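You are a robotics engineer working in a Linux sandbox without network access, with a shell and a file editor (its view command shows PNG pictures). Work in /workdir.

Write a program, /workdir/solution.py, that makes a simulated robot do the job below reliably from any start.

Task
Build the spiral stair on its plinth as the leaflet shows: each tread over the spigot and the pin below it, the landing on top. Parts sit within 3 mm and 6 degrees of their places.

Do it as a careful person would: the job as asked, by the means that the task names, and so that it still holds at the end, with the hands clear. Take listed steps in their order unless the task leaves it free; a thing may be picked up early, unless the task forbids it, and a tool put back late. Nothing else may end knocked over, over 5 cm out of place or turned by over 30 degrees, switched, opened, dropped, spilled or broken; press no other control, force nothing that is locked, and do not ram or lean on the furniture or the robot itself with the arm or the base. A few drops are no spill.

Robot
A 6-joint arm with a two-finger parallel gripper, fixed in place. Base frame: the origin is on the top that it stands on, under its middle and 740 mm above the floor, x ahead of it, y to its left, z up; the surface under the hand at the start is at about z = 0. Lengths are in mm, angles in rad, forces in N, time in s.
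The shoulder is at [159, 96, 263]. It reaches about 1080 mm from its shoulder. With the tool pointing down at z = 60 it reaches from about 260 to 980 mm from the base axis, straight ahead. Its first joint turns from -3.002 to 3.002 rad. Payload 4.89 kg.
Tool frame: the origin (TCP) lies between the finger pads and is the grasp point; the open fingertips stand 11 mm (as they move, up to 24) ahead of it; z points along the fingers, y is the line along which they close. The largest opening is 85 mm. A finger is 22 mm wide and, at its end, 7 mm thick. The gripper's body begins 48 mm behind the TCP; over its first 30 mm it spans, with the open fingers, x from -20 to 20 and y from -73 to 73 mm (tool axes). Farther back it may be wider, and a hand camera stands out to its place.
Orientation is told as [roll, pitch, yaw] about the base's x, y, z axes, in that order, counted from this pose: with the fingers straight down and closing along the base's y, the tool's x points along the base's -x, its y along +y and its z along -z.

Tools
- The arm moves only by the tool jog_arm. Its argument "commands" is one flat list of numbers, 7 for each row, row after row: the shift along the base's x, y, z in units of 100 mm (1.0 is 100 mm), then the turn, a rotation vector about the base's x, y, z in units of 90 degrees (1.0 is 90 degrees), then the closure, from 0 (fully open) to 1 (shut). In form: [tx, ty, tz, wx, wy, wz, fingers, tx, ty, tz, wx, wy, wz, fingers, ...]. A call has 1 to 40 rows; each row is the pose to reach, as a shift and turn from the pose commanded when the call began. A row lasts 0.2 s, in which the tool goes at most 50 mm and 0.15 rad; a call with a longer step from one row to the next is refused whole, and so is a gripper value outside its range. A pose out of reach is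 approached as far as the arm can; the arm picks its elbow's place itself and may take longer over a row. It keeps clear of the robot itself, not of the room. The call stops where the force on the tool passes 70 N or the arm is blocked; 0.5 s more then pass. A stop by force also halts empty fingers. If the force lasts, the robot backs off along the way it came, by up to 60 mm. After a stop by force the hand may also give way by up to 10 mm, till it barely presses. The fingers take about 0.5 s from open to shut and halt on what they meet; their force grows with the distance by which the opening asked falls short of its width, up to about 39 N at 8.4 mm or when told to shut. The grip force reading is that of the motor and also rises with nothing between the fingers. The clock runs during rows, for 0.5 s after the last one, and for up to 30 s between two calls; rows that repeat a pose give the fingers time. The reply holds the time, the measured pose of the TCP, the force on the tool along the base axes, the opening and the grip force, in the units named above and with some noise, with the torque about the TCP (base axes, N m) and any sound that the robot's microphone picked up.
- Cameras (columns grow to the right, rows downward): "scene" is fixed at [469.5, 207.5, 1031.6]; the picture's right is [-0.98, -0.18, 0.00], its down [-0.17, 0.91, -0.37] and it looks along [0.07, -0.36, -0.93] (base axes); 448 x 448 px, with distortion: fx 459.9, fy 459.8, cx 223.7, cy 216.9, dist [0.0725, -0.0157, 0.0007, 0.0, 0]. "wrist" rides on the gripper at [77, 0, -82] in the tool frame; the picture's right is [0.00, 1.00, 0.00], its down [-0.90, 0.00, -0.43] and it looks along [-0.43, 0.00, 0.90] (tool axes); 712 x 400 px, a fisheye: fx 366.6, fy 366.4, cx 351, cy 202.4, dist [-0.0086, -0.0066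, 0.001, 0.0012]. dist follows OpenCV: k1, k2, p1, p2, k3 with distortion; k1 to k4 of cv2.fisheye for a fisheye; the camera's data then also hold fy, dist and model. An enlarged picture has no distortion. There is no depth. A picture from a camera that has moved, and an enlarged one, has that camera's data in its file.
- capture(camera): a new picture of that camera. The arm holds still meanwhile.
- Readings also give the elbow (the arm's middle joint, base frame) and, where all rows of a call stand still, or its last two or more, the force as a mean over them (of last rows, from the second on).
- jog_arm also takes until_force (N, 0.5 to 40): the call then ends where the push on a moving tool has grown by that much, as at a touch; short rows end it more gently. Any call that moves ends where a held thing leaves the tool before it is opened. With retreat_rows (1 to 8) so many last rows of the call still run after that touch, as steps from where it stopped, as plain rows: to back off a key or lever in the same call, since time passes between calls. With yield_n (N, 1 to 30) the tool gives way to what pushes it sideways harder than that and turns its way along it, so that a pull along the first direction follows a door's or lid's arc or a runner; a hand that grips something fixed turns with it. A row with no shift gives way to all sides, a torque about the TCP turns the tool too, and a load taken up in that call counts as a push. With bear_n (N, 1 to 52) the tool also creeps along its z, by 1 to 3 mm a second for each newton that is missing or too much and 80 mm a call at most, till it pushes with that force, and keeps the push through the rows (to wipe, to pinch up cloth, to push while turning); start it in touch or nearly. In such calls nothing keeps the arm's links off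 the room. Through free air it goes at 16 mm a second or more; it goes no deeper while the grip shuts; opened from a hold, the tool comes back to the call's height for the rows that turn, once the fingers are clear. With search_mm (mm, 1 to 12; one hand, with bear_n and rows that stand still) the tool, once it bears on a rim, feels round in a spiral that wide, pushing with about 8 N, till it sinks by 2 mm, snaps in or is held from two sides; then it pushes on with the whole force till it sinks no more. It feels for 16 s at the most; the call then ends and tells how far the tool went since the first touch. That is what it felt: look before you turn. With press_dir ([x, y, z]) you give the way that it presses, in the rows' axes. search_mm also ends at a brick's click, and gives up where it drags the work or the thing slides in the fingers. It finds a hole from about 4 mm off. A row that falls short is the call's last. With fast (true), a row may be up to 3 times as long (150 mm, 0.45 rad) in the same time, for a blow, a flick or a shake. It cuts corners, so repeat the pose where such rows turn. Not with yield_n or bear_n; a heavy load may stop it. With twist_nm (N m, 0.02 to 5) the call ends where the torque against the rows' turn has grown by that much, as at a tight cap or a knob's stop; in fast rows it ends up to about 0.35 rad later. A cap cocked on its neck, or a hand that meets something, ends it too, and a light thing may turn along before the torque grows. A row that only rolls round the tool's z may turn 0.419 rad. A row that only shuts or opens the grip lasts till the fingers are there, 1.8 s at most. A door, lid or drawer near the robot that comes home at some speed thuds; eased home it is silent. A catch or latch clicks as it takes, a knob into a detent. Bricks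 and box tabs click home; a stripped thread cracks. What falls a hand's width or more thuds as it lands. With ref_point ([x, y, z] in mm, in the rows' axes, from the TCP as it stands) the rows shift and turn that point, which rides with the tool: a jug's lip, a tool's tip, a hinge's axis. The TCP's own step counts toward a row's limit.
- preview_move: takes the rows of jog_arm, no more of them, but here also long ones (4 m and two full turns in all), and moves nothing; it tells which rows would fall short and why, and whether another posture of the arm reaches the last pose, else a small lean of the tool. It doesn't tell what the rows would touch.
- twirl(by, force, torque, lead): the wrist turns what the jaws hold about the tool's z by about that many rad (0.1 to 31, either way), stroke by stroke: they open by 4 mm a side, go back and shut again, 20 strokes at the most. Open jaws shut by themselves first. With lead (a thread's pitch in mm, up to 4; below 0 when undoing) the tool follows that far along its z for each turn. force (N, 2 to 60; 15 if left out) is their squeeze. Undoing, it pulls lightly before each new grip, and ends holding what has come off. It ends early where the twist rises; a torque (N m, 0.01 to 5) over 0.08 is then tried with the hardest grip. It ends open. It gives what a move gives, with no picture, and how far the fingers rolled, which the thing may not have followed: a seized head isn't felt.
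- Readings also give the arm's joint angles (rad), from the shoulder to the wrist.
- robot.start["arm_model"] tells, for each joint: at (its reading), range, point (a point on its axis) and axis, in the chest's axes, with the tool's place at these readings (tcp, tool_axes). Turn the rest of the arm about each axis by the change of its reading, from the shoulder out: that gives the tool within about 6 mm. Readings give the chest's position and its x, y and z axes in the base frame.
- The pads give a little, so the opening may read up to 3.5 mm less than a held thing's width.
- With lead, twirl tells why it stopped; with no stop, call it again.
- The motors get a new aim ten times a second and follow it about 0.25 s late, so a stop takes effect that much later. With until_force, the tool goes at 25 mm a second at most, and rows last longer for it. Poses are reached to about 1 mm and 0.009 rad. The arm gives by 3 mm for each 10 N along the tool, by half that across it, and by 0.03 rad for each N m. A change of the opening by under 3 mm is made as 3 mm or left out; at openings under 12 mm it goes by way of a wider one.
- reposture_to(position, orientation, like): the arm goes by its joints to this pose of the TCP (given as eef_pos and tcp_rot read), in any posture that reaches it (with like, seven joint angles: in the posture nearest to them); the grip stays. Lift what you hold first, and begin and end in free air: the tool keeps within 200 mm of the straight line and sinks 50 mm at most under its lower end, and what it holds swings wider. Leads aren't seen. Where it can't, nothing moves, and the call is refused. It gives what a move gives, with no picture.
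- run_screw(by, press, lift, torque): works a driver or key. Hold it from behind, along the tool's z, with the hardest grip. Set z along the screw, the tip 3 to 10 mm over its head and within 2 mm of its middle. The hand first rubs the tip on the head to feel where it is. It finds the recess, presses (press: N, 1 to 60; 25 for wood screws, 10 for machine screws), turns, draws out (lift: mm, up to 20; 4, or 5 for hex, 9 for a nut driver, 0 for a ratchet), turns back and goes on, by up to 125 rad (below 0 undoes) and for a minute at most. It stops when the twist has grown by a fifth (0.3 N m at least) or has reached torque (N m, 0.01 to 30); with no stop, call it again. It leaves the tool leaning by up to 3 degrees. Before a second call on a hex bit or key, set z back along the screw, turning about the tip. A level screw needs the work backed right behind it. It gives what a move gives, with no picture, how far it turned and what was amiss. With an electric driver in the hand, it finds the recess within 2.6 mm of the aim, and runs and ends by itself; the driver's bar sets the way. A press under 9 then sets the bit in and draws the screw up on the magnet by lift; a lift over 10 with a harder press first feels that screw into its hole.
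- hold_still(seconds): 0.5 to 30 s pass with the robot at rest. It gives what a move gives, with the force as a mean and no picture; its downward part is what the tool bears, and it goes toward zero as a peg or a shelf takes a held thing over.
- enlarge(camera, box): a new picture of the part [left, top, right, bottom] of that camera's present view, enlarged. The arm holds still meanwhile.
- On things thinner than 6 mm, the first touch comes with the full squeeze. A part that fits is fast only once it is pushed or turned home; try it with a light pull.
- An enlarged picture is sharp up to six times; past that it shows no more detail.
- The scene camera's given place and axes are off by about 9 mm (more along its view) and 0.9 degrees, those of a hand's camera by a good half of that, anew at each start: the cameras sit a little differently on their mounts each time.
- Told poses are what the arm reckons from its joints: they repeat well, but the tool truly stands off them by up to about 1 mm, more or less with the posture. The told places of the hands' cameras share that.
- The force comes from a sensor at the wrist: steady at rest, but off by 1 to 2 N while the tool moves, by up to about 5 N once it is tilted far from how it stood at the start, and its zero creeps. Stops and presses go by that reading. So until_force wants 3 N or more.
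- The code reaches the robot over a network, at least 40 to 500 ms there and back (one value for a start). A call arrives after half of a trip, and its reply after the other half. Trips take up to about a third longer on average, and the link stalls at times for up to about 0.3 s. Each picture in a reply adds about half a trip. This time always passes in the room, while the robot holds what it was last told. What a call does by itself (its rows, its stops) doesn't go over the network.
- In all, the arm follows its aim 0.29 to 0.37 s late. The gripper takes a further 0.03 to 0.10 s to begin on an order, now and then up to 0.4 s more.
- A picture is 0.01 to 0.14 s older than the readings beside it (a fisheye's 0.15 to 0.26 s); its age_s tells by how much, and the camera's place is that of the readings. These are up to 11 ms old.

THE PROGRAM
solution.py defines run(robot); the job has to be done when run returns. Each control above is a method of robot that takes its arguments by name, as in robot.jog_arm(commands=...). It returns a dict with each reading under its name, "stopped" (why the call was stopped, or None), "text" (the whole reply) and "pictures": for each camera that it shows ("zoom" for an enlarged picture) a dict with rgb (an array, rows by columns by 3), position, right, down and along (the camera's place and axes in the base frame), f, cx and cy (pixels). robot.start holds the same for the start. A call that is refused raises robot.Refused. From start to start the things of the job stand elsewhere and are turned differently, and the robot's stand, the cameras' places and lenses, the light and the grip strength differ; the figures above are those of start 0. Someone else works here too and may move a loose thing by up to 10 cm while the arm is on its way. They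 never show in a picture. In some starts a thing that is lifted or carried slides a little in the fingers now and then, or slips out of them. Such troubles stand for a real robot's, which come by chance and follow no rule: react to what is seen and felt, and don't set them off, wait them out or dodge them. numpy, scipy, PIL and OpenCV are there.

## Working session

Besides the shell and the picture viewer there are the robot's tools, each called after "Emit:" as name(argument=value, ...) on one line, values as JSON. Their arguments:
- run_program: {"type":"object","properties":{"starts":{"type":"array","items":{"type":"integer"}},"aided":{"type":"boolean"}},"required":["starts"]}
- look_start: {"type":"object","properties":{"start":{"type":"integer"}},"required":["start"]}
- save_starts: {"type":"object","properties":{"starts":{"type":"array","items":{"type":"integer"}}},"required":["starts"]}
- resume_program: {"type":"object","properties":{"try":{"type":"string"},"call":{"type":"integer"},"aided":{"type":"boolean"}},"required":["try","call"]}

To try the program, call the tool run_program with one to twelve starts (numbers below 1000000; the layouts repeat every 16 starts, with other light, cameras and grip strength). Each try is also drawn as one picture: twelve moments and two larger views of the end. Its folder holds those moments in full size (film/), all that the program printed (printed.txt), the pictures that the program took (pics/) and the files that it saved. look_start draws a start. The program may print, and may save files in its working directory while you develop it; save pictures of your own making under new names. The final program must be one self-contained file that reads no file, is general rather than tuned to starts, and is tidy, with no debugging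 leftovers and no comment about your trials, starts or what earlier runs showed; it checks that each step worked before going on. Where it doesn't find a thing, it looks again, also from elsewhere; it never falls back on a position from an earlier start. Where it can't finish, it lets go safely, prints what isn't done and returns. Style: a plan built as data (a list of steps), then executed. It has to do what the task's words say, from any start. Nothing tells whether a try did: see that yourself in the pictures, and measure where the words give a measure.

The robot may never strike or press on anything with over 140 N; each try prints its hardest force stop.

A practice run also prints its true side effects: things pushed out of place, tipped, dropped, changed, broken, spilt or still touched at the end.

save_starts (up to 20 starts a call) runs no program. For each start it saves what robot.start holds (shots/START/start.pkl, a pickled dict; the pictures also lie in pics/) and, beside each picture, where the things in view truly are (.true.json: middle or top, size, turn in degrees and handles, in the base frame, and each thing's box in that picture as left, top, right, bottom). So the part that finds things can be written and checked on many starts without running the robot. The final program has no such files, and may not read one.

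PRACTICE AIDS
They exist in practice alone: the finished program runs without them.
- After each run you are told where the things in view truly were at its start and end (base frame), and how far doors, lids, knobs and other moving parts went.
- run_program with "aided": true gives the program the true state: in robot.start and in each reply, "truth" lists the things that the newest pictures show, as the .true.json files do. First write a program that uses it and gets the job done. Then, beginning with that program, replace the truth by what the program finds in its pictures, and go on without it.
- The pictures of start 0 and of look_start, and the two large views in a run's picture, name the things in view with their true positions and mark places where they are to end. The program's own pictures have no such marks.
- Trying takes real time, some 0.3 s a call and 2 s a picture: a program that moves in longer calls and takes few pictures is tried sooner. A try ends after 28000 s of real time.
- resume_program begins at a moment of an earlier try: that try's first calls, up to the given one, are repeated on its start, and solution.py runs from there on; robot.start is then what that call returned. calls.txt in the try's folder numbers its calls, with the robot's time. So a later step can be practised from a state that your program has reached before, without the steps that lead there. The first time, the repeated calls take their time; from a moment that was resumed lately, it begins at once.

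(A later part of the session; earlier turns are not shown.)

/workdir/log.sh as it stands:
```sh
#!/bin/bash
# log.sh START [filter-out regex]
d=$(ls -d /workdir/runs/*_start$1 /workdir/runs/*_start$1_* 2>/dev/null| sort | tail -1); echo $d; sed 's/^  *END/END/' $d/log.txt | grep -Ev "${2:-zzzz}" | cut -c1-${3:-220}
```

View /workdir/runs/010_start7/film.png

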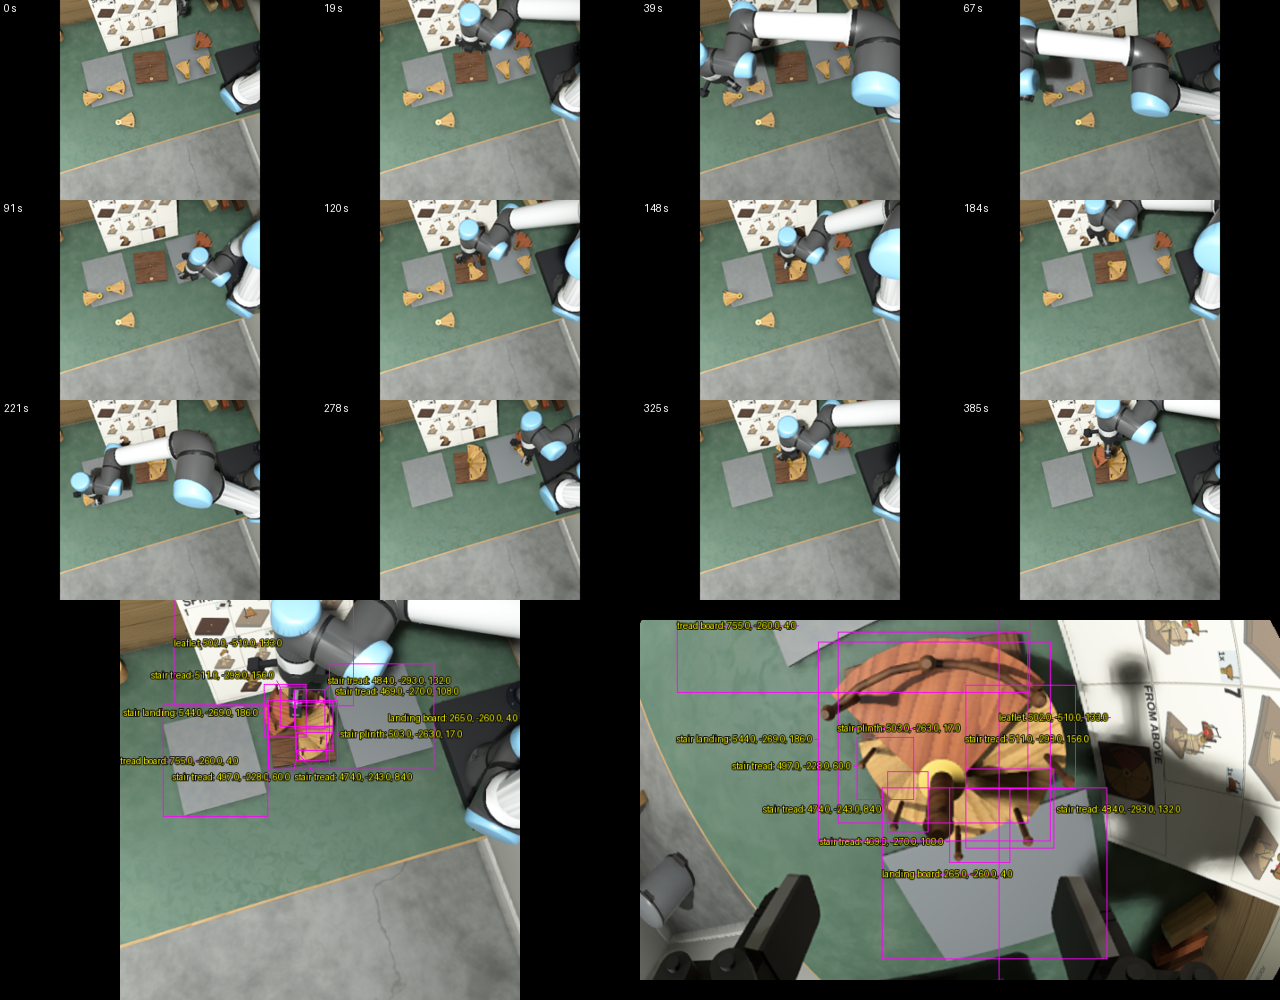

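Emit:
run_program(starts=[0,1,2,5,8,9,10,11,12,13,14,15], aided=true)

```text
start 0: the program ran to its end; ended at 425 s after 234 calls; force stops 0; side effects: none; picture: runs/011_start0/film.png
truly, at the start (base frame, mm): stair plinth middle [502.0, -277.0, 17.0], turned -171.0 degrees; stair tread middle [735.0, -262.0, 46.0], turned -3.0 degrees; stair tread middle [782.0, -28.0, 38.0], turned 80.0 degrees; stair tread middle [842.0, -388.0, 46.0], turned -28.0 degrees; stair tread middle [323.0, -187.0, 46.0], turned -85.0 degrees; stair tread middle [202.0, -187.0, 46.0], turned -92.0 degrees; stair landing middle [221.0, -344.0, 52.0], turned 86.0 degrees; leaflet middle [514.0, -512.0, 133.0], turned -178.0 degrees; tread board middle [752.0, -257.0, 4.0], turned -179.0 degrees; landing board middle [265.0, -260.0, 4.0], turned 180.0 degrees
truly, at the end (base frame, mm): stair plinth middle [502.0, -277.0, 17.0], turned -171.0 degrees; stair tread middle [468.0, -267.0, 84.0], turned 164.0 degrees; stair tread middle [472.0, -294.0, 108.0], turned -151.0 degrees; stair tread middle [493.0, -311.0, 132.0], turned -106.0 degrees; stair tread middle [485.0, -246.0, 60.0], turned 119.0 degrees; stair tread middle [520.0, -307.0, 156.0], turned -61.0 degrees; stair landing middle [542.0, -269.0, 186.0], turned -16.0 degrees; leaflet middle [514.0, -512.0, 133.0], turned -178.0 degrees; landing board middle [265.0, -260.0, 4.0], turned 180.0 degrees; tread board middle [752.0, -257.0, 4.0], turned -179.0 degrees
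#117 fit tread 3: the tread stopped 9.4 mm over its seat
#234 END built 6 calls 234 real 422 cpu 41

start 1: the program ran to its end; ended at 374 s after 238 calls; force stops 0; side effects: none; picture: runs/011_start1/film.png
truly, at the start (base frame, mm): stair plinth middle [493.0, -247.0, 17.0], turned -180.0 degrees; stair tread middle [825.0, -171.0, 46.0], turned 107.0 degrees; stair tread middle [696.0, -187.0, 46.0], turned -96.0 degrees; stair tread middle [805.0, -321.0, 46.0], turned -132.0 degrees; stair tread middle [324.0, -180.0, 46.0], turned -86.0 degrees; stair tread middle [203.0, -177.0, 46.0], turned -93.0 degrees; stair landing middle [260.0, -328.0, 52.0], turned 165.0 degrees; landing board middle [265.0, -251.0, 4.0], turned 179.0 degrees; leaflet middle [512.0, -505.0, 133.0], turned -180.0 degrees
truly, at the end (base frame, mm): stair plinth middle [493.0, -247.0, 17.0], turned -180.0 degrees; stair tread middle [479.0, -279.0, 132.0], turned -115.0 degrees; stair tread middle [461.0, -232.0, 84.0], turned 155.0 degrees; stair tread middle [460.0, -259.0, 108.0], turned -160.0 degrees; stair tread middle [481.0, -214.0, 60.0], turned 111.0 degrees; stair tread middle [506.0, -280.0, 156.0], turned -70.0 degrees; stair landing middle [534.0, -245.0, 186.0], turned -25.0 degrees; leaflet middle [512.0, -505.0, 133.0], turned -180.0 degrees; landing board middle [265.0, -251.0, 4.0], turned 179.0 degrees; tread board middle [755.0, -260.0, 4.0], turned 180.0 degrees
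#60 fit tread 1: the tread stopped 9.5 mm over its seat
#238 END built 6 calls 238 real 388 cpu 39

start 2: the program ran to its end; ended at 106 s after 55 calls; force stops 0; side effects: none; picture: runs/011_start2/film.png
truly, at the start (base frame, mm): stair plinth middle [510.0, -240.0, 17.0], turned 180.0 degrees; stair tread middle [870.0, -165.0, 46.0], turned 40.0 degrees; stair tread middle [670.0, -126.0, 38.0], turned -122.0 degrees; stair tread middle [783.0, -343.0, 46.0], turned -4.0 degrees; stair tread middle [332.0, -213.0, 46.0], turned -21.0 degrees; stair tread middle [202.0, -188.0, 46.0], turned -92.0 degrees; stair landing middle [187.0, -397.0, 52.0], turned 172.0 degrees; landing board middle [265.0, -260.0, 4.0], turned 180.0 degrees; lime spindle blank middle [50.0, -563.0, 23.0], turned 101.0 degrees; leaflet middle [523.0, -507.0, 133.0], turned 179.0 degrees; cherry spindle blank middle [-35.0, -555.0, 18.0], turned 84.0 degrees
truly, at the end (base frame, mm): stair plinth middle [510.0, -240.0, 17.0], turned 180.0 degrees; stair tread middle [870.0, -165.0, 46.0], turned 40.0 degrees; stair tread middle [670.0, -126.0, 38.0], turned -122.0 degrees; stair tread middle [783.0, -343.0, 46.0], turned -4.0 degrees; stair tread middle [330.0, -214.0, 46.0], turned -21.0 degrees; stair tread middle [202.0, -188.0, 46.0], turned -92.0 degrees; stair landing middle [187.0, -397.0, 52.0], turned 172.0 degrees; landing board middle [265.0, -260.0, 4.0], turned 180.0 degrees; leaflet middle [523.0, -507.0, 133.0], turned 179.0 degrees; tread board middle [755.0, -260.0, 4.0], turned -180.0 degrees
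#51 fit tread 1: stopped in row 8: the held thing left the tool; the commanded pose is now the measured one
#53 fit tread 1: the tread is not in the fingers as it should be
#55 fit tread 1: the tread is not in the fingers as it should be
#55 not done: fit tread 1
#55 END built 0 calls 55 real 169 cpu 29

start 5: the program ran to its end; ended at 391 s after 221 calls; force stops 0; side effects: none; picture: runs/011_start5/film.png
truly, at the start (base frame, mm): stair plinth middle [509.0, -183.0, 17.0], turned 173.0 degrees; stair tread middle [812.0, -114.0, 46.0], turned -87.0 degrees; stair tread middle [711.0, -36.0, 43.0], turned -171.0 degrees; stair tread middle [752.0, -252.0, 46.0], turned -173.0 degrees; stair tread middle [320.0, -134.0, 46.0], turned -88.0 degrees; stair tread middle [200.0, -129.0, 46.0], turned -93.0 degrees; stair landing middle [199.0, -278.0, 52.0], turned 165.0 degrees; tread board middle [754.0, -189.0, 4.0], turned -177.0 degrees
truly, at the end (base frame, mm): stair plinth middle [509.0, -183.0, 17.0], turned 173.0 degrees; stair tread middle [475.0, -190.0, 108.0], turned -167.0 degrees; stair tread middle [491.0, -212.0, 132.0], turned -122.0 degrees; stair tread middle [502.0, -148.0, 60.0], turned 103.0 degrees; stair tread middle [480.0, -164.0, 84.0], turned 148.0 degrees; stair tread middle [518.0, -217.0, 156.0], turned -78.0 degrees; stair landing middle [550.0, -187.0, 186.0], turned -33.0 degrees; leaflet middle [512.0, -456.0, 133.0], turned -179.0 degrees; tread board middle [754.0, -190.0, 4.0], turned -177.0 degrees; landing board middle [258.0, -204.0, 4.0], turned 177.0 degrees
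#221 END built 6 calls 221 real 396 cpu 40

start 8: the program ran to its end; ended at 237 s after 113 calls; force stops 0; side effects: none; picture: runs/011_start8/film.png
truly, at the start (base frame, mm): stair plinth middle [323.0, -535.0, 17.0], turned -84.0 degrees; stair tread middle [237.0, -233.0, 46.0], turned 0.0 degrees; stair tread middle [237.0, -354.0, 46.0], turned -6.0 degrees; stair tread middle [373.0, -345.0, 46.0], turned -122.0 degrees; stair tread middle [218.0, -719.0, 46.0], turned 111.0 degrees; stair tread middle [237.0, -848.0, 46.0], turned -2.0 degrees; stair landing middle [371.0, -858.0, 52.0], turned 175.0 degrees; tread board middle [310.0, -295.0, 4.0], turned -90.0 degrees; leaflet middle [556.0, -582.0, 133.0], turned -90.0 degrees
truly, at the end (base frame, mm): stair plinth middle [323.0, -535.0, 17.0], turned -84.0 degrees; stair tread middle [311.0, -570.0, 84.0], turned -109.0 degrees; stair tread middle [291.0, -551.0, 60.0], turned -154.0 degrees; stair tread middle [223.0, -719.0, 46.0], turned 111.0 degrees; stair tread middle [237.0, -848.0, 46.0], turned -2.0 degrees; stair landing middle [371.0, -858.0, 52.0], turned 175.0 degrees; landing board middle [310.0, -785.0, 4.0], turned -90.0 degrees; leaflet middle [556.0, -582.0, 133.0], turned -90.0 degrees; tread board middle [310.0, -295.0, 4.0], turned -90.0 degrees
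#109 fit tread 3: stopped in row 10: the held thing left the tool; the commanded pose is now the measured one
#111 fit tread 3: the tread is not in the fingers as it should be
#113 fit tread 3: the tread is not in the fingers as it should be
#113 not done: fit tread 3
#113 END built 2 calls 113 real 264 cpu 34

start 9: the program ran to its end; ended at 176 s after 96 calls; force stops 0; side effects: none; picture: runs/011_start9/film.png
truly, at the start (base frame, mm): stair plinth middle [519.0, -287.0, 17.0], turned 179.0 degrees; stair tread middle [817.0, -237.0, 46.0], turned -90.0 degrees; stair tread middle [701.0, -178.0, 46.0], turned 71.0 degrees; stair tread middle [735.0, -389.0, 46.0], turned -90.0 degrees; stair tread middle [331.0, -229.0, 46.0], turned 25.0 degrees; stair tread middle [202.0, -237.0, 46.0], turned -92.0 degrees; stair landing middle [224.0, -415.0, 52.0], turned -86.0 degrees; lime spindle blank middle [50.0, -613.0, 23.0], turned 101.0 degrees; cherry spindle blank middle [-35.0, -605.0, 18.0], turned 84.0 degrees; leaflet middle [510.0, -550.0, 133.0], turned 180.0 degrees; landing board middle [265.0, -310.0, 4.0], turned 180.0 degrees; walnut spindle blank middle [-110.0, -590.0, 21.0], turned 92.0 degrees
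truly, at the end (base frame, mm): stair plinth middle [519.0, -287.0, 17.0], turned 179.0 degrees; stair tread middle [817.0, -237.0, 46.0], turned -90.0 degrees; stair tread middle [701.0, -178.0, 46.0], turned 71.0 degrees; stair tread middle [735.0, -389.0, 46.0], turned -90.0 degrees; stair tread middle [331.0, -229.0, 46.0], turned 25.0 degrees; stair tread middle [202.0, -237.0, 46.0], turned -92.0 degrees; stair landing middle [224.0, -415.0, 52.0], turned -86.0 degrees
#52 find the treads and the landing: a tread is not to be found
#74 find the treads and the landing: a tread is not to be found
#96 find the treads and the landing: a tread is not to be found
#96 not done: find the treads and the landing
#96 END built 0 calls 96 real 257 cpu 72

start 10: the program ran to its end; ended at 433 s after 498 calls; force stops 0; side effects: none; picture: runs/011_start10/film.png
truly, at the start (base frame, mm): stair plinth middle [168.0, 604.0, 17.0], turned 53.0 degrees; stair tread middle [39.0, 262.0, 46.0], turned -19.0 degrees; stair tread middle [82.0, 418.0, 46.0], turned 129.0 degrees; stair tread middle [-164.0, 446.0, 46.0], turned 147.0 degrees; stair tread middle [400.0, 646.0, 46.0], turned -55.0 degrees; stair tread middle [432.0, 768.0, 46.0], turned 133.0 degrees; stair landing middle [332.0, 865.0, 52.0], turned -75.0 degrees
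truly, at the end (base frame, mm): stair plinth middle [168.0, 604.0, 17.0], turned 53.0 degrees; stair tread middle [134.0, 614.0, 156.0], turned 163.0 degrees; stair tread middle [202.0, 594.0, 60.0], turned -17.0 degrees; stair tread middle [152.0, 635.0, 132.0], turned 118.0 degrees; stair tread middle [199.0, 621.0, 84.0], turned 28.0 degrees; stair tread middle [179.0, 638.0, 108.0], turned 73.0 degrees; stair landing middle [145.0, 571.0, 186.0], turned -152.0 degrees; leaflet middle [-7.0, 771.0, 133.0], turned 45.0 degrees; tread board middle [-11.0, 428.0, 4.0], turned 45.0 degrees; landing board middle [336.0, 774.0, 4.0], turned 45.0 degrees
#333 fit tread 1: the tread stopped 3.7 mm over its seat
#345 fit tread 1: the tread stopped 3.2 mm over its seat
#498 END built 6 calls 498 real 476 cpu 53

start 11: the program ran to its end; ended at 4 s after 27 calls; force stops 0; side effects: none; picture: runs/011_start11/film.png
truly, at the start (base frame, mm): stair plinth middle [313.0, -522.0, 17.0], turned -92.0 degrees; stair tread middle [228.0, -226.0, 46.0], turned -153.0 degrees; stair tread middle [237.0, -354.0, 46.0], turned -6.0 degrees; stair tread middle [348.0, -259.0, 46.0], turned 91.0 degrees; stair tread middle [222.0, -721.0, 46.0], turned 111.0 degrees; stair tread middle [231.0, -859.0, 46.0], turned 0.0 degrees; stair landing middle [398.0, -884.0, 52.0], turned -20.0 degrees
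truly, at the end (base frame, mm): stair plinth middle [313.0, -522.0, 17.0], turned -92.0 degrees; stair tread middle [228.0, -226.0, 46.0], turned -153.0 degrees; stair tread middle [237.0, -354.0, 46.0], turned -6.0 degrees; stair tread middle [348.0, -259.0, 46.0], turned 91.0 degrees; stair tread middle [222.0, -721.0, 46.0], turned 111.0 degrees; stair tread middle [231.0, -859.0, 46.0], turned 0.0 degrees; stair landing middle [398.0, -884.0, 52.0], turned -20.0 degrees
#9 find the plinth: no free way
#18 find the plinth: no free way
#27 find the plinth: no free way
#27 not done: find the plinth
#27 END built 0 calls 27 real 8 cpu 1

start 12: the program ran to its end; ended at 139 s after 78 calls; force stops 0; side effects: none; picture: runs/011_start12/film.png
truly, at the start (base frame, mm): stair plinth middle [501.0, -323.0, 17.0], turned 178.0 degrees; stair tread middle [828.0, -149.0, 43.0], turned 136.0 degrees; stair tread middle [696.0, -237.0, 46.0], turned -96.0 degrees; stair tread middle [750.0, -372.0, 46.0], turned -176.0 degrees; stair tread middle [307.0, -227.0, 46.0], turned 89.0 degrees; stair tread middle [202.0, -237.0, 46.0], turned -92.0 degrees; stair landing middle [261.0, -387.0, 52.0], turned 166.0 degrees; tread board middle [755.0, -310.0, 4.0], turned 180.0 degrees
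truly, at the end (base frame, mm): stair plinth middle [501.0, -323.0, 17.0], turned 178.0 degrees; stair tread middle [828.0, -149.0, 43.0], turned 136.0 degrees; stair tread middle [490.0, -289.0, 60.0], turned 108.0 degrees; stair tread middle [750.0, -372.0, 46.0], turned -176.0 degrees; stair tread middle [373.0, -242.0, 35.0], turned 80.0 degrees; stair tread middle [202.0, -237.0, 46.0], turned -92.0 degrees; stair landing middle [261.0, -387.0, 52.0], turned 166.0 degrees; leaflet middle [494.0, -555.0, 133.0], turned 179.0 degrees; landing board middle [265.0, -310.0, 4.0], turned 180.0 degrees; tread board middle [755.0, -310.0, 4.0], turned 180.0 degrees
#74 fit tread 2: stopped in row 10: the held thing left the tool; the commanded pose is now the measured one
#76 fit tread 2: the tread is not in the fingers as it should be
#78 fit tread 2: the tread is not in the fingers as it should be
#78 not done: fit tread 2
#78 END built 1 calls 78 real 191 cpu 28

start 13: the program ran to its end; ended at 439 s after 222 calls; force stops 0; side effects: none; picture: runs/011_start13/film.png
truly, at the start (base frame, mm): stair plinth middle [582.0, -169.0, 17.0], turned -43.0 degrees; stair tread middle [278.0, 1.0, 46.0], turned 78.0 degrees; stair tread middle [399.0, -99.0, 46.0], turned 42.0 degrees; stair tread middle [415.0, 81.0, 46.0], turned -85.0 degrees; stair tread middle [682.0, -346.0, 46.0], turned 50.0 degrees; stair tread middle [768.0, -432.0, 46.0], turned 43.0 degrees; stair landing middle [888.0, -293.0, 52.0], turned -119.0 degrees; tread board middle [405.0, -6.0, 4.0], turned -42.0 degrees; leaflet middle [771.0, 7.0, 133.0], turned -45.0 degrees; pear bowl blank middle [506.0, 385.0, 21.0], turned -126.0 degrees
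truly, at the end (base frame, mm): stair plinth middle [582.0, -169.0, 17.0], turned -43.0 degrees; stair tread middle [596.0, -138.0, 156.0], turned 66.0 degrees; stair tread middle [614.0, -157.0, 132.0], turned 22.0 degrees; stair tread middle [595.0, -203.0, 84.0], turned -68.0 degrees; stair tread middle [568.0, -202.0, 60.0], turned -113.0 degrees; stair tread middle [614.0, -184.0, 108.0], turned -23.0 degrees; stair landing middle [552.0, -144.0, 186.0], turned 111.0 degrees; leaflet middle [771.0, 7.0, 133.0], turned -45.0 degrees; tread board middle [405.0, -6.0, 4.0], turned -42.0 degrees; landing board middle [774.0, -336.0, 4.0], turned -45.0 degrees
#38 fit tread 1: the tread is no longer where it was
#222 END built 6 calls 222 real 428 cpu 46

start 14: the program ran to its end; ended at 384 s after 221 calls; force stops 0; side effects: none; picture: runs/011_start14/film.png
truly, at the start (base frame, mm): stair plinth middle [516.0, -322.0, 17.0], turned -173.0 degrees; stair tread middle [819.0, -205.0, 46.0], turned -4.0 degrees; stair tread middle [696.0, -237.0, 46.0], turned -96.0 degrees; stair tread middle [845.0, -433.0, 46.0], turned -52.0 degrees; stair tread middle [323.0, -237.0, 46.0], turned -85.0 degrees; stair tread middle [202.0, -237.0, 46.0], turned -92.0 degrees; stair landing middle [235.0, -414.0, 52.0], turned 180.0 degrees; tread board middle [755.0, -310.0, 4.0], turned 180.0 degrees; landing board middle [265.0, -310.0, 4.0], turned 180.0 degrees; leaflet middle [510.0, -550.0, 133.0], turned 180.0 degrees
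truly, at the end (base frame, mm): stair plinth middle [516.0, -322.0, 17.0], turned -173.0 degrees; stair tread middle [485.0, -339.0, 108.0], turned -153.0 degrees; stair tread middle [500.0, -291.0, 60.0], turned 117.0 degrees; stair tread middle [506.0, -356.0, 132.0], turned -108.0 degrees; stair tread middle [483.0, -312.0, 84.0], turned 162.0 degrees; stair tread middle [533.0, -354.0, 156.0], turned -63.0 degrees; stair landing middle [232.0, -401.0, 52.0], turned 179.0 degrees; leaflet middle [510.0, -550.0, 133.0], turned 180.0 degrees; tread board middle [755.0, -310.0, 4.0], turned -180.0 degrees; landing board middle [265.0, -310.0, 4.0], turned 180.0 degrees
#69 fit tread 2: the tread is no longer where it was
#216 fit the landing: stopped in row 10: the held thing left the tool; the commanded pose is now the measured one
#219 fit the landing: the landing is not in the fingers as it should be
#221 fit the landing: the landing is not in the fingers as it should be
#221 not done: fit the landing
#221 END built 5 calls 221 real 403 cpu 51

start 15: the program ran to its end; ended at 425 s after 227 calls; force stops 0; side effects: none; picture: runs/011_start15/film.png
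truly, at the start (base frame, mm): stair plinth middle [511.0, -269.0, 17.0], turned 172.0 degrees; stair tread middle [817.0, -187.0, 46.0], turned -90.0 degrees; stair tread middle [738.0, 5.0, 38.0], turned 87.0 degrees; stair tread middle [839.0, -331.0, 46.0], turned -15.0 degrees; stair tread middle [323.0, -187.0, 46.0], turned -85.0 degrees; stair tread middle [202.0, -187.0, 46.0], turned -92.0 degrees; stair landing middle [238.0, -309.0, 52.0], turned 94.0 degrees
truly, at the end (base frame, mm): stair plinth middle [511.0, -269.0, 17.0], turned 172.0 degrees; stair tread middle [481.0, -250.0, 84.0], turned 147.0 degrees; stair tread middle [492.0, -299.0, 132.0], turned -124.0 degrees; stair tread middle [476.0, -277.0, 108.0], turned -169.0 degrees; stair tread middle [504.0, -235.0, 60.0], turned 102.0 degrees; stair tread middle [519.0, -305.0, 156.0], turned -79.0 degrees; stair landing middle [551.0, -274.0, 186.0], turned -34.0 degrees; leaflet middle [510.0, -500.0, 133.0], turned 180.0 degrees; tread board middle [755.0, -260.0, 4.0], turned 180.0 degrees; landing board middle [265.0, -260.0, 4.0], turned 180.0 degrees
#227 END built 6 calls 227 real 415 cpu 41
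```

```bash
cd /workdir && f(){ ./log.sh $1 'preview' 200 | awk -v a=$2 -v b=$3 '{n=substr($1,2)+0; if(n>=a&&n<=b)print}'; echo; }; f 0 98 128; f 1 42 72
```

```text
#98   jog 179.2 [775.4, -65.9, 30.3] F [0.1, -0.8, 0.4] w 46.4 []
#99   fit026 tread share 0.89 n 362 [776.5 -62.8 -0.2] yaw 79.3 lean 0.2 moved 0.4 cpu 0.1
#103   TRUE [('stair tread', (783.0, -28.0, 38.0), 80.0, 0)]
#105   fit027 tread share 0.84 n 344 [777.1 -62.6 100.4] yaw 79.7 lean 0.3 moved 1.0 cpu 0.1
#105 measure_held off [ 0.3 -0.9  0.3] [-0.2 -0.  -0.1] w 30.0 cpu 0.1
#105 pick  cpu 0.8
#108   fit028 tread share 0.84 n 345 [508.0 -347.8 149.0] yaw -151.1 lean 0.3 moved 0.4 cpu 0.1
#108 measure_held off [ 0.3 -1.  -0.1] [-0.1  0.  -0.3] w 30.0 cpu 0.1
#109   fit029 tread share 0.93 n 399 [502.3 -276.4 45.3] yaw 164.3 lean 0.1 moved 0.4 cpu 0.1
#109 measure_target [502.2 -276.4 69.3] yaw -150.7 lean 0.0 cpu 0.3
#111   jog 199.9 [505.2, -275.5, 116.2] F [-0.1, -0.4, -1.5] w 30.0 []
#112   fit030 tread share 0.80 n 342 [502.2 -276.5 86.2] yaw -150.9 lean 0.3 moved 0.2 cpu 0.1
#112 measure_held off [ 0.4 -0.8  0. ] [-0.  -0.1 -0.1] w 30.0 cpu 0.1
#116   jog 206.4 [505.8, -275.3, 108.5] F [-1.1, -0.1, -2.2] w 30.0 ['stopped in row 7: the force on the tool changed by as much as was asked; the commanded pose now lies on the ro']
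#117 !! fit tread 3: the tread stopped 9.4 mm over its seat
#120   fit031 tread share 0.84 n 344 [508.1 -347.5 149.8] yaw -151.0 lean 0.1 moved 0.3 cpu 0.1
#120 measure_held off [ 0.4 -1.  -0.1] [-0.2 -0.2 -0.2] w 30.0 cpu 0.1
#121   fit032 tread share 0.93 n 396 [502.6 -276.2 45.4] yaw 164.4 lean 0.2 moved 0.3 cpu 0.1
#121 measure_target [502.5 -276.2 69.4] yaw -150.6 lean 0.0 cpu 0.3
#123   jog 217.1 [506.4, -275.4, 117.1] F [0.5, -0.2, -1.4] w 30.0 []
#124   fit033 tread share 0.83 n 342 [503.0 -276.6 87.1] yaw -150.5 lean 0.2 moved 0.2 cpu 0.1
#124 measure_held off [ 0.4 -0.8 -0.1] [ 0.  -0.3 -0.1] w 30.0 cpu 0.1
#128   jog 224.7 [505.6, -275.1, 99.8] F [-0.1, -0.5, 0.5] w 30.0 ['stopped in row 11: the force on the tool changed by as much as was asked; the commanded pose now lies on the r']

#42   fit012 tread share 0.88 n 361 [321.4 -144.0 8.3] yaw -86.5 lean 0.1 moved 0.3 cpu 0.1
#48   fit013 tread share 0.76 n 342 [320.9 -143.6 108.6] yaw -86.1 lean 0.2 moved 0.8 cpu 0.2
#48 measure_held off [ 0.4 -0.6 -0.4] [ 0.3 -0.3  0.5] w 30.0 cpu 0.2
#48 pick  cpu 1.6
#51   fit014 tread share 0.86 n 343 [421.6 -239.7 102.1] yaw 110.0 lean 0.1 moved 0.3 cpu 0.1
#51 measure_held off [ 0.4 -0.7 -0.1] [ 0.  -0.1  0.5] w 30.0 cpu 0.2
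#52   fit015 plinth share 0.98 n 177 [493.4 -246.9 0.0] yaw 90.0 lean 0.1 moved 0.6 cpu 0.1
#52 measure_target [493.4 -246.9 22.0] yaw 110.0 lean 0.0 cpu 0.4
#54   jog 92.7 [494.3, -250.1, 68.9] F [-0.9, -0.7, -0.6] w 30.0 []
#55   fit016 tread share 0.89 n 342 [493.8 -246.6 38.9] yaw 110.1 lean 0.1 moved 0.0 cpu 0.1
#55 measure_held off [ 0.4 -0.7 -0.2] [ 0.1 -0.2  0.5] w 30.0 cpu 0.2
#59   jog 98.5 [493.9, -250.6, 61.4] F [-0.8, 0.1, -1.4] w 30.0 ['stopped in row 7: the force on the tool changed by as much as was asked; the commanded pose now lies on the ro']
#60 !! fit tread 1: the tread stopped 9.5 mm over its seat
#63   fit017 tread share 0.88 n 341 [422.0 -240.3 102.1] yaw 112.3 lean 0.9 moved 0.3 cpu 0.1
#63 measure_held off [ 0.2 -0.7 -0.4] [-0.   0.5  2.7] w 30.0 cpu 0.2
#64   fit018 plinth share 0.99 n 189 [493.2 -246.8 0.3] yaw 90.0 lean 0.1 moved 0.4 cpu 0.1
#64 measure_target [493.2 -246.9 22.3] yaw 110.0 lean 0.0 cpu 0.4
#66   jog 108.2 [493.4, -250.1, 69.8] F [-1.3, 0.1, -1.5] w 30.0 []
#67   fit019 tread share 0.86 n 340 [492.8 -246.5 39.7] yaw 110.5 lean 0.4 moved 0.0 cpu 0.1
#67 measure_held off [ 0.2 -0.7 -0.4] [-0.   0.5  2.7] w 30.0 cpu 0.2
#71   jog 114.9 [493.5, -250.5, 52.0] F [-2.8, 0.8, 4.2] w 30.0 []
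```

```bash
cd /workdir && f(){ ./log.sh $1 'preview' 200 | awk -v a=$2 -v b=$3 '{n=substr($1,2)+0; if(n>=a&&n<=b)print}'; echo; }; f 2 42 53; f 8 100 111; f 12 62 76; f 14 207 219
```

```text
#42 approach [298.6 -200.4 8.7] yaw -21.1 lean 0.0 grip w30 cost 0.0 [-3.0 0.0 29.7] yaw -0.0 lean 180.0 cpu 1.1
#43   fit013 tread share 0.92 n 349 [299.1 -200.3 8.2] yaw -21.0 lean 0.1 moved 0.7 cpu 0.1
#45   jog 88.8 [296.2, -199.1, 37.7] F [0.5, -0.5, 0.7] w 45.9 []
#46   fit014 tread share 0.76 n 359 [299.0 -200.2 8.5] yaw -21.0 lean 0.3 moved 0.4 cpu 0.2
#50   TRUE [('stair tread', (332.0, -212.0, 46.0), -22.0, 0)]
#51   jog 97.8 [296.1, -197.9, 112.0] F [-0.3, 0.0, 0.0] w 0.0 ['stopped in row 8: the held thing left the tool; the commanded pose is now the measured one']
#51 !! fit tread 1: stopped in row 8: the held thing left the tool; the commanded pose is now the measured one
#53 !! fit tread 1: the tread is not in the fingers as it should be

#100 approach [231.1 -752.6 8.7] yaw 111.4 lean 0.2 grip w30 cost 0.0 [-3.0 0.0 29.7] yaw -0.0 lean 180.0 cpu 0.5
#101   fit026 tread share 0.74 n 351 [231.3 -753.1 8.8] yaw 111.3 lean 0.1 moved 0.6 cpu 0.2
#103   jog 217.2 [232.8, -756.2, 38.8] F [-0.3, -0.8, 0.9] w 46.5 []
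#104   fit027 tread share 0.85 n 363 [231.4 -753.5 8.1] yaw 111.4 lean 0.4 moved 0.8 cpu 0.1
#108   TRUE [('stair tread', (218.0, -720.0, 46.0), 111.0, 0)]
#109   jog 227.3 [233.5, -757.0, 137.9] F [-0.8, -0.1, 0.2] w 0.0 ['stopped in row 10: the held thing left the tool; the commanded pose is now the measured one']
#109 !! fit tread 3: stopped in row 10: the held thing left the tool; the commanded pose is now the measured one
#111 !! fit tread 3: the tread is not in the fingers as it should be

#63   fit017 tread share 0.92 n 347 [500.6 -322.9 21.9] yaw 108.4 lean 0.2 moved 0.4 cpu 0.1
#63 set_on_stair  cpu 0.8
#65   TRUE []
#65 approach [306.0 -262.0 8.7] yaw 89.5 lean 0.2 grip w30 cost 0.0 [-3.0 0.0 29.7] yaw -0.0 lean 180.0 cpu 0.6
#66   fit018 tread share 0.94 n 350 [305.9 -262.2 7.9] yaw 89.4 lean 0.2 moved 0.8 cpu 0.1
#68   jog 124.9 [305.9, -264.6, 37.7] F [-0.3, -0.1, -0.1] w 46.4 []
#69   fit019 tread share 0.92 n 360 [306.2 -262.0 7.8] yaw 89.4 lean 0.1 moved 0.4 cpu 0.1
#73   TRUE [('stair tread', (307.0, -226.0, 46.0), 89.0, 0)]
#74   jog 134.1 [306.1, -265.2, 137.1] F [-0.4, 0.6, 0.1] w 0.0 ['stopped in row 10: the held thing left the tool; the commanded pose is now the measured one']
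#74 !! fit tread 2: stopped in row 10: the held thing left the tool; the commanded pose is now the measured one
#76 !! fit tread 2: the tread is not in the fingers as it should be

#207   TRUE []
#207 approach [268.5 -397.0 7.5] yaw 179.8 lean 0.5 grip w14 cost 0.0 [0.0 0.0 53.4] yaw 15.0 lean 180.0 cpu 0.3
#208   fit053 landing share 0.90 n 385 [269.8 -395.6 8.1] yaw 179.7 lean 0.4 moved 1.9 cpu 0.1
#210   jog 366.7 [270.0, -394.8, 61.5] F [0.0, 0.0, 0.4] w 30.5 []
#211   fit054 landing share 0.89 n 418 [269.6 -395.8 7.6] yaw 179.7 lean 0.3 moved 0.6 cpu 0.1
#215   TRUE [('stair landing', (235.0, -413.0, 52.0), -180.0, 0)]
#216   jog 374.6 [270.3, -394.4, 160.9] F [0.3, -0.3, -0.8] w 0.0 ['stopped in row 10: the held thing left the tool; the commanded pose is now the measured one']
#216 !! fit the landing: stopped in row 10: the held thing left the tool; the commanded pose is now the measured one
#219 !! fit the landing: the landing is not in the fingers as it should be
```

```bash
cd /workdir && cat > seg.sh <<'E'
#!/bin/bash
/workdir/log.sh $1 "${4:-preview}" ${5:-190} | awk -v a=$2 -v b=$3 '{n=substr($1,2)+0; if(n>=a&&n<=b)print}'; echo
E
chmod +x seg.sh; ./seg.sh 10 300 362; ./log.sh 10 zzz 200 | grep preview | awk 'NR%25==1' | head -14;  ./log.sh 11 zzz 220 | head -5; ./log.sh 9 'preview' 150 | head -40
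```

```text
#303   fit008 tread share 0.87 n 397 [105.0 389.7 8.2] yaw 128.5 lean 0.1 moved 5.8 cpu 0.1
#304   fit009 tread share 0.93 n 434 [5.2 273.1 8.5] yaw -19.3 lean 0.4 moved 8.2 cpu 0.1
#306   TRUE []
#308   fit010 tread share 0.82 n 435 [-135.3 426.7 7.8] yaw 146.7 lean 0.6 moved 7.5 cpu 0.1
#308 find_parts  cpu 24.0
#310 approach [105.0 389.7 8.2] yaw 128.5 lean 0.1 grip w30 cost 0.0 [-3.0 0.0 29.7] yaw -0.0 lean 180.0 cpu 0.8
#311   fit011 tread share 0.77 n 348 [104.8 390.6 8.2] yaw 128.5 lean 0.1 moved 0.9 cpu 0.3
#313   jog 127.7 [106.6, 388.0, 37.6] F [-0.1, 0.4, 0.3] w 46.0 []
#314   fit012 tread share 0.76 n 364 [104.8 391.1 7.9] yaw 128.6 lean 0.2 moved 0.5 cpu 0.1
#320   fit013 tread share 0.72 n 331 [104.2 390.6 107.3] yaw 128.3 lean 0.3 moved 1.3 cpu 0.1
#320 measure_held off [ 0.4  0.  -1.2] [ 0.6 -0.5 -0.2] w 29.9 cpu 0.2
#320 pick  cpu 1.5
#324   fit014 tread share 0.79 n 332 [195.5 689.6 102.8] yaw -17.7 lean 0.1 moved 0.4 cpu 0.1
#324 measure_held off [ 0.4 -0.1 -0.9] [ 0.4 -0.4 -0.2] w 29.9 cpu 0.2
#325   fit015 plinth share 0.93 n 237 [167.6 604.1 -0.1] yaw -37.7 lean 0.1 moved 0.7 cpu 0.1
#325 measure_target [167.7 604.1 21.9] yaw -17.7 lean 0.0 cpu 0.4
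#327   jog 150.7 [164.7, 604.9, 69.5] F [-0.2, 0.7, -1.5] w 29.9 []
#328   fit016 tread share 0.80 n 332 [167.7 603.1 39.1] yaw -17.7 lean 0.3 moved 0.2 cpu 0.1
#328 measure_held off [ 0.5 -0.3 -0.7] [ 0.1 -0.6 -0.2] w 29.9 cpu 0.2
#332   jog 157.4 [165.1, 605.4, 56.1] F [0.8, 0.3, 0.7] w 29.9 ['stopped in row 10: the force on the tool changed by as much as was asked; the commanded pose now lies on the r']
#333 !! fit tread 1: the tread stopped 3.7 mm over its seat
#336   fit017 tread share 0.74 n 346 [194.9 689.7 102.1] yaw -17.8 lean 6.1 moved 1.2 cpu 0.1
#336 measure_held off [ 1.7 -0.1 -0.5] [ 0.2 -6.7 -0.2] w 29.9 cpu 0.2
#337   fit018 plinth share 0.94 n 256 [167.6 604.0 -0.3] yaw -37.7 lean 0.1 moved 0.3 cpu 0.1
#337 measure_target [167.6 604.0 21.7] yaw -17.7 lean 0.0 cpu 0.3
#339   jog 168.3 [165.8, 605.4, 69.0] F [1.1, 0.1, -1.2] w 29.9 []
#340   fit019 tread share 0.79 n 347 [166.9 603.9 38.6] yaw -17.4 lean 0.5 moved 0.3 cpu 0.1
#340 measure_held off [ 1.9 -0.4 -0.4] [-0.3 -6.9 -0.1] w 29.9 cpu 0.2
#344   jog 175.2 [166.8, 604.8, 55.4] F [1.1, 0.6, 0.5] w 29.9 ['stopped in row 11: the force on the tool changed by as much as was asked; the commanded pose now lies on the r']
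#345 !! fit tread 1: the tread stopped 3.2 mm over its seat
#348   fit020 tread share 0.85 n 365 [223.0 680.1 101.3] yaw -18.0 lean 4.4 moved 0.9 cpu 0.1
#348 measure_held off [ 2.8 -0.2 -0.5] [ -0.1 -12.   -0.2] w 29.9 cpu 0.1
#349   fit021 plinth share 0.94 n 246 [167.5 604.2 0.1] yaw -37.7 lean 0.2 moved 0.5 cpu 0.1
#349 measure_target [167.6 604.2 22.1] yaw -17.7 lean 0.0 cpu 0.3
#351   jog 186.0 [167.1, 603.9, 69.6] F [1.9, -0.9, -1.7] w 29.9 []
#352   fit022 tread share 0.84 n 365 [165.8 603.8 38.9] yaw -17.6 lean 0.4 moved 0.4 cpu 0.1
#352 measure_held off [ 2.9 -0.3 -0.1] [ -0.2 -12.   -0.1] w 29.9 cpu 0.1
#356   jog 193.0 [168.9, 603.9, 53.7] F [2.3, 0.2, -2.5] w 29.9 ['stopped in row 11: the force on the tool changed by as much as was asked; the commanded pose now lies on the r']
#360   fit023 tread share 0.75 n 404 [168.4 603.7 22.2] yaw -17.4 lean 0.2 moved 1.1 cpu 0.2
#360 set_on_stair  cpu 0.6
#362 approach [378.8 675.8 8.4] yaw -55.9 lean 0.4 grip w30 cost 0.0 [-3.0 0.0 29.7] yaw -0.0 lean 180.0 cpu 0.4

#30   preview: would fall short: row 18, 19, 20, 21, 22, 23 (row 18: the arm would meet the robot's body; short by 7.0 mm and 0.0 rad; no clear p
#55   preview: would fall short: row 23, 24, 25, 26, 27, 28, 29, 30, 31, 32, 33, 34, 35, 36, 37 (row 23: the arm would meet the robot's body; sho
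#80   preview: would fall short: row 21, 22, 23, 24, 25, 26, 27, 28, 29, 30, 31, 32, 33, 34, 35 (row 21: the arm would meet the robot's body; sho
#105   preview: would fall short: row 23, 24, 25, 26, 27, 28, 29, 30, 31, 32 (row 23: the arm would meet the robot's body; short by 18.0 mm and 0.
#130   preview: would fall short: row 21, 22, 23, 24, 25, 26, 27, 28, 29, 30, 31, 32, 33 (row 21: the arm would meet the robot's body; short by 16
#155   preview: would fall short: row 25, 26, 27, 28, 29, 30, 31, 32, 33, 34, 35, 36, 37 (row 25: the arm would meet the robot's body; short by 13
#180   preview: would fall short: row 23, 24, 25, 26, 27, 28, 29, 30, 31, 32, 33 (row 23: the arm would meet the robot's body; short by 5.0 mm and
#205   preview: would fall short: row 24, 25, 26, 27, 28, 29, 30, 31, 32, 33, 34, 35, 36, 37 (row 24: the arm would meet the robot's body; short b
#230   preview: would fall short: row 23, 24, 25, 26, 27, 28, 29 (row 23: the arm would meet the robot's body; short by 15.0 mm and 0.0 rad; anoth
#255   preview: would fall short: row 18, 19, 20, 21, 22, 23, 24, 25, 26 (row 18: the arm would meet the robot's body; short by 19.0 mm and 0.035 
#280   preview: would fall short: row 14, 15, 16, 17, 18, 19, 20, 21 (row 14: the arm would meet the robot's body; short by 45.0 mm and 0.052 rad;
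/workdir/runs/011_start11
#1   preview: would fall short: row 1, 2, 3, 4 (row 1: the arm would meet the robot's body; short by 23.0 mm and 0.0 rad; no clear posture reach
#1   TRUE [('stair tread', (231.0, -859.0, 46.0), 0.0, 0), ('stair tread', (237.0, -354.0, 46.0), -6.0, 0), ('stair plinth', (313.0, -522.0, 17.0), -92.0, 0), ('stair tread', (348.0, -259.0, 46.0), 91.0, 0), ('stair trea
#2   preview: would fall short: row 5, 6, 7, 8 (row 5: the arm would meet the robot's body; short by 23.0 mm and 0.0 rad; no clear posture reach
#3   preview: would fall short: row 3, 4, 5, 6, 7, 8, 9, 10, 13, 14, 15, 16 (row 3: the arm would meet the robot's body; short by 23.0 mm and 0.
/workdir/runs/011_start9
#1   TRUE [('stair landing', (224.0, -415.0, 52.0), -86.0, 0), ('stair tread', (331.0, -229.0, 46.0), 25.0, 0), ('stair tread', (735.0, -389.0, 46.0),
#6   TRUE [('tread board', (755.0, -310.0, 4.0), 180.0, 0)]
#9   fit001 stair share 0.99 n 335 [511.7 -288.3 -0.6] yaw 89.1 lean 0.5 moved 19.5 cpu 1.3
#9 find_plinth  cpu 3.8
#13   fit002 plinth share 0.96 n 380 [511.9 -285.0 -1.0] yaw 89.1 lean 0.4 moved 3.3 cpu 0.1
#17   fit003 plinth share 0.94 n 337 [518.5 -293.8 -1.0] yaw 89.1 lean 0.1 moved 8.8 cpu 0.1
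#22   fit004 plinth share 0.97 n 380 [521.9 -280.6 -1.1] yaw 89.2 lean 0.4 moved 12.8 cpu 0.1
#22 calibrate [2.4 5.2 1.7] [-0.2  0.1  0.1] plinth [519.1 -286.9 0.0] yaw 89.1 lean 0.0 leaflet [505.1 -553.1 0.0] yaw -93.0 lean 0.0 cpu 4.6
#30   fit005 landing share 0.82 n 605 [203.4 -380.9 7.5] yaw -86.2 lean 0.4 moved 3.6 cpu 0.2
#31   fit006 tread share 0.92 n 429 [202.1 -201.8 8.3] yaw -91.9 lean 0.5 moved 5.4 cpu 0.2
#32   fit007 tread share 0.93 n 369 [298.3 -243.8 8.8] yaw 24.9 lean 0.1 moved 4.9 cpu 0.2
#36   fit008 tread share 0.82 n 456 [733.5 -355.1 6.8] yaw -89.6 lean 1.1 moved 8.9 cpu 0.1
#52   fit009 tread share 0.20 n 177 [482.5 -265.9 4.1] yaw 75.9 lean 1.7 moved 29.6 cpu 0.2
#52 !! find the treads and the landing: a tread is not to be found
#74 !! find the treads and the landing: a tread is not to be found
#83   TRUE []
#96 !! find the treads and the landing: a tread is not to be found
#96 !! not done: find the treads and the landing
#96 !! END built 0 calls 96 real 257 cpu 72
```

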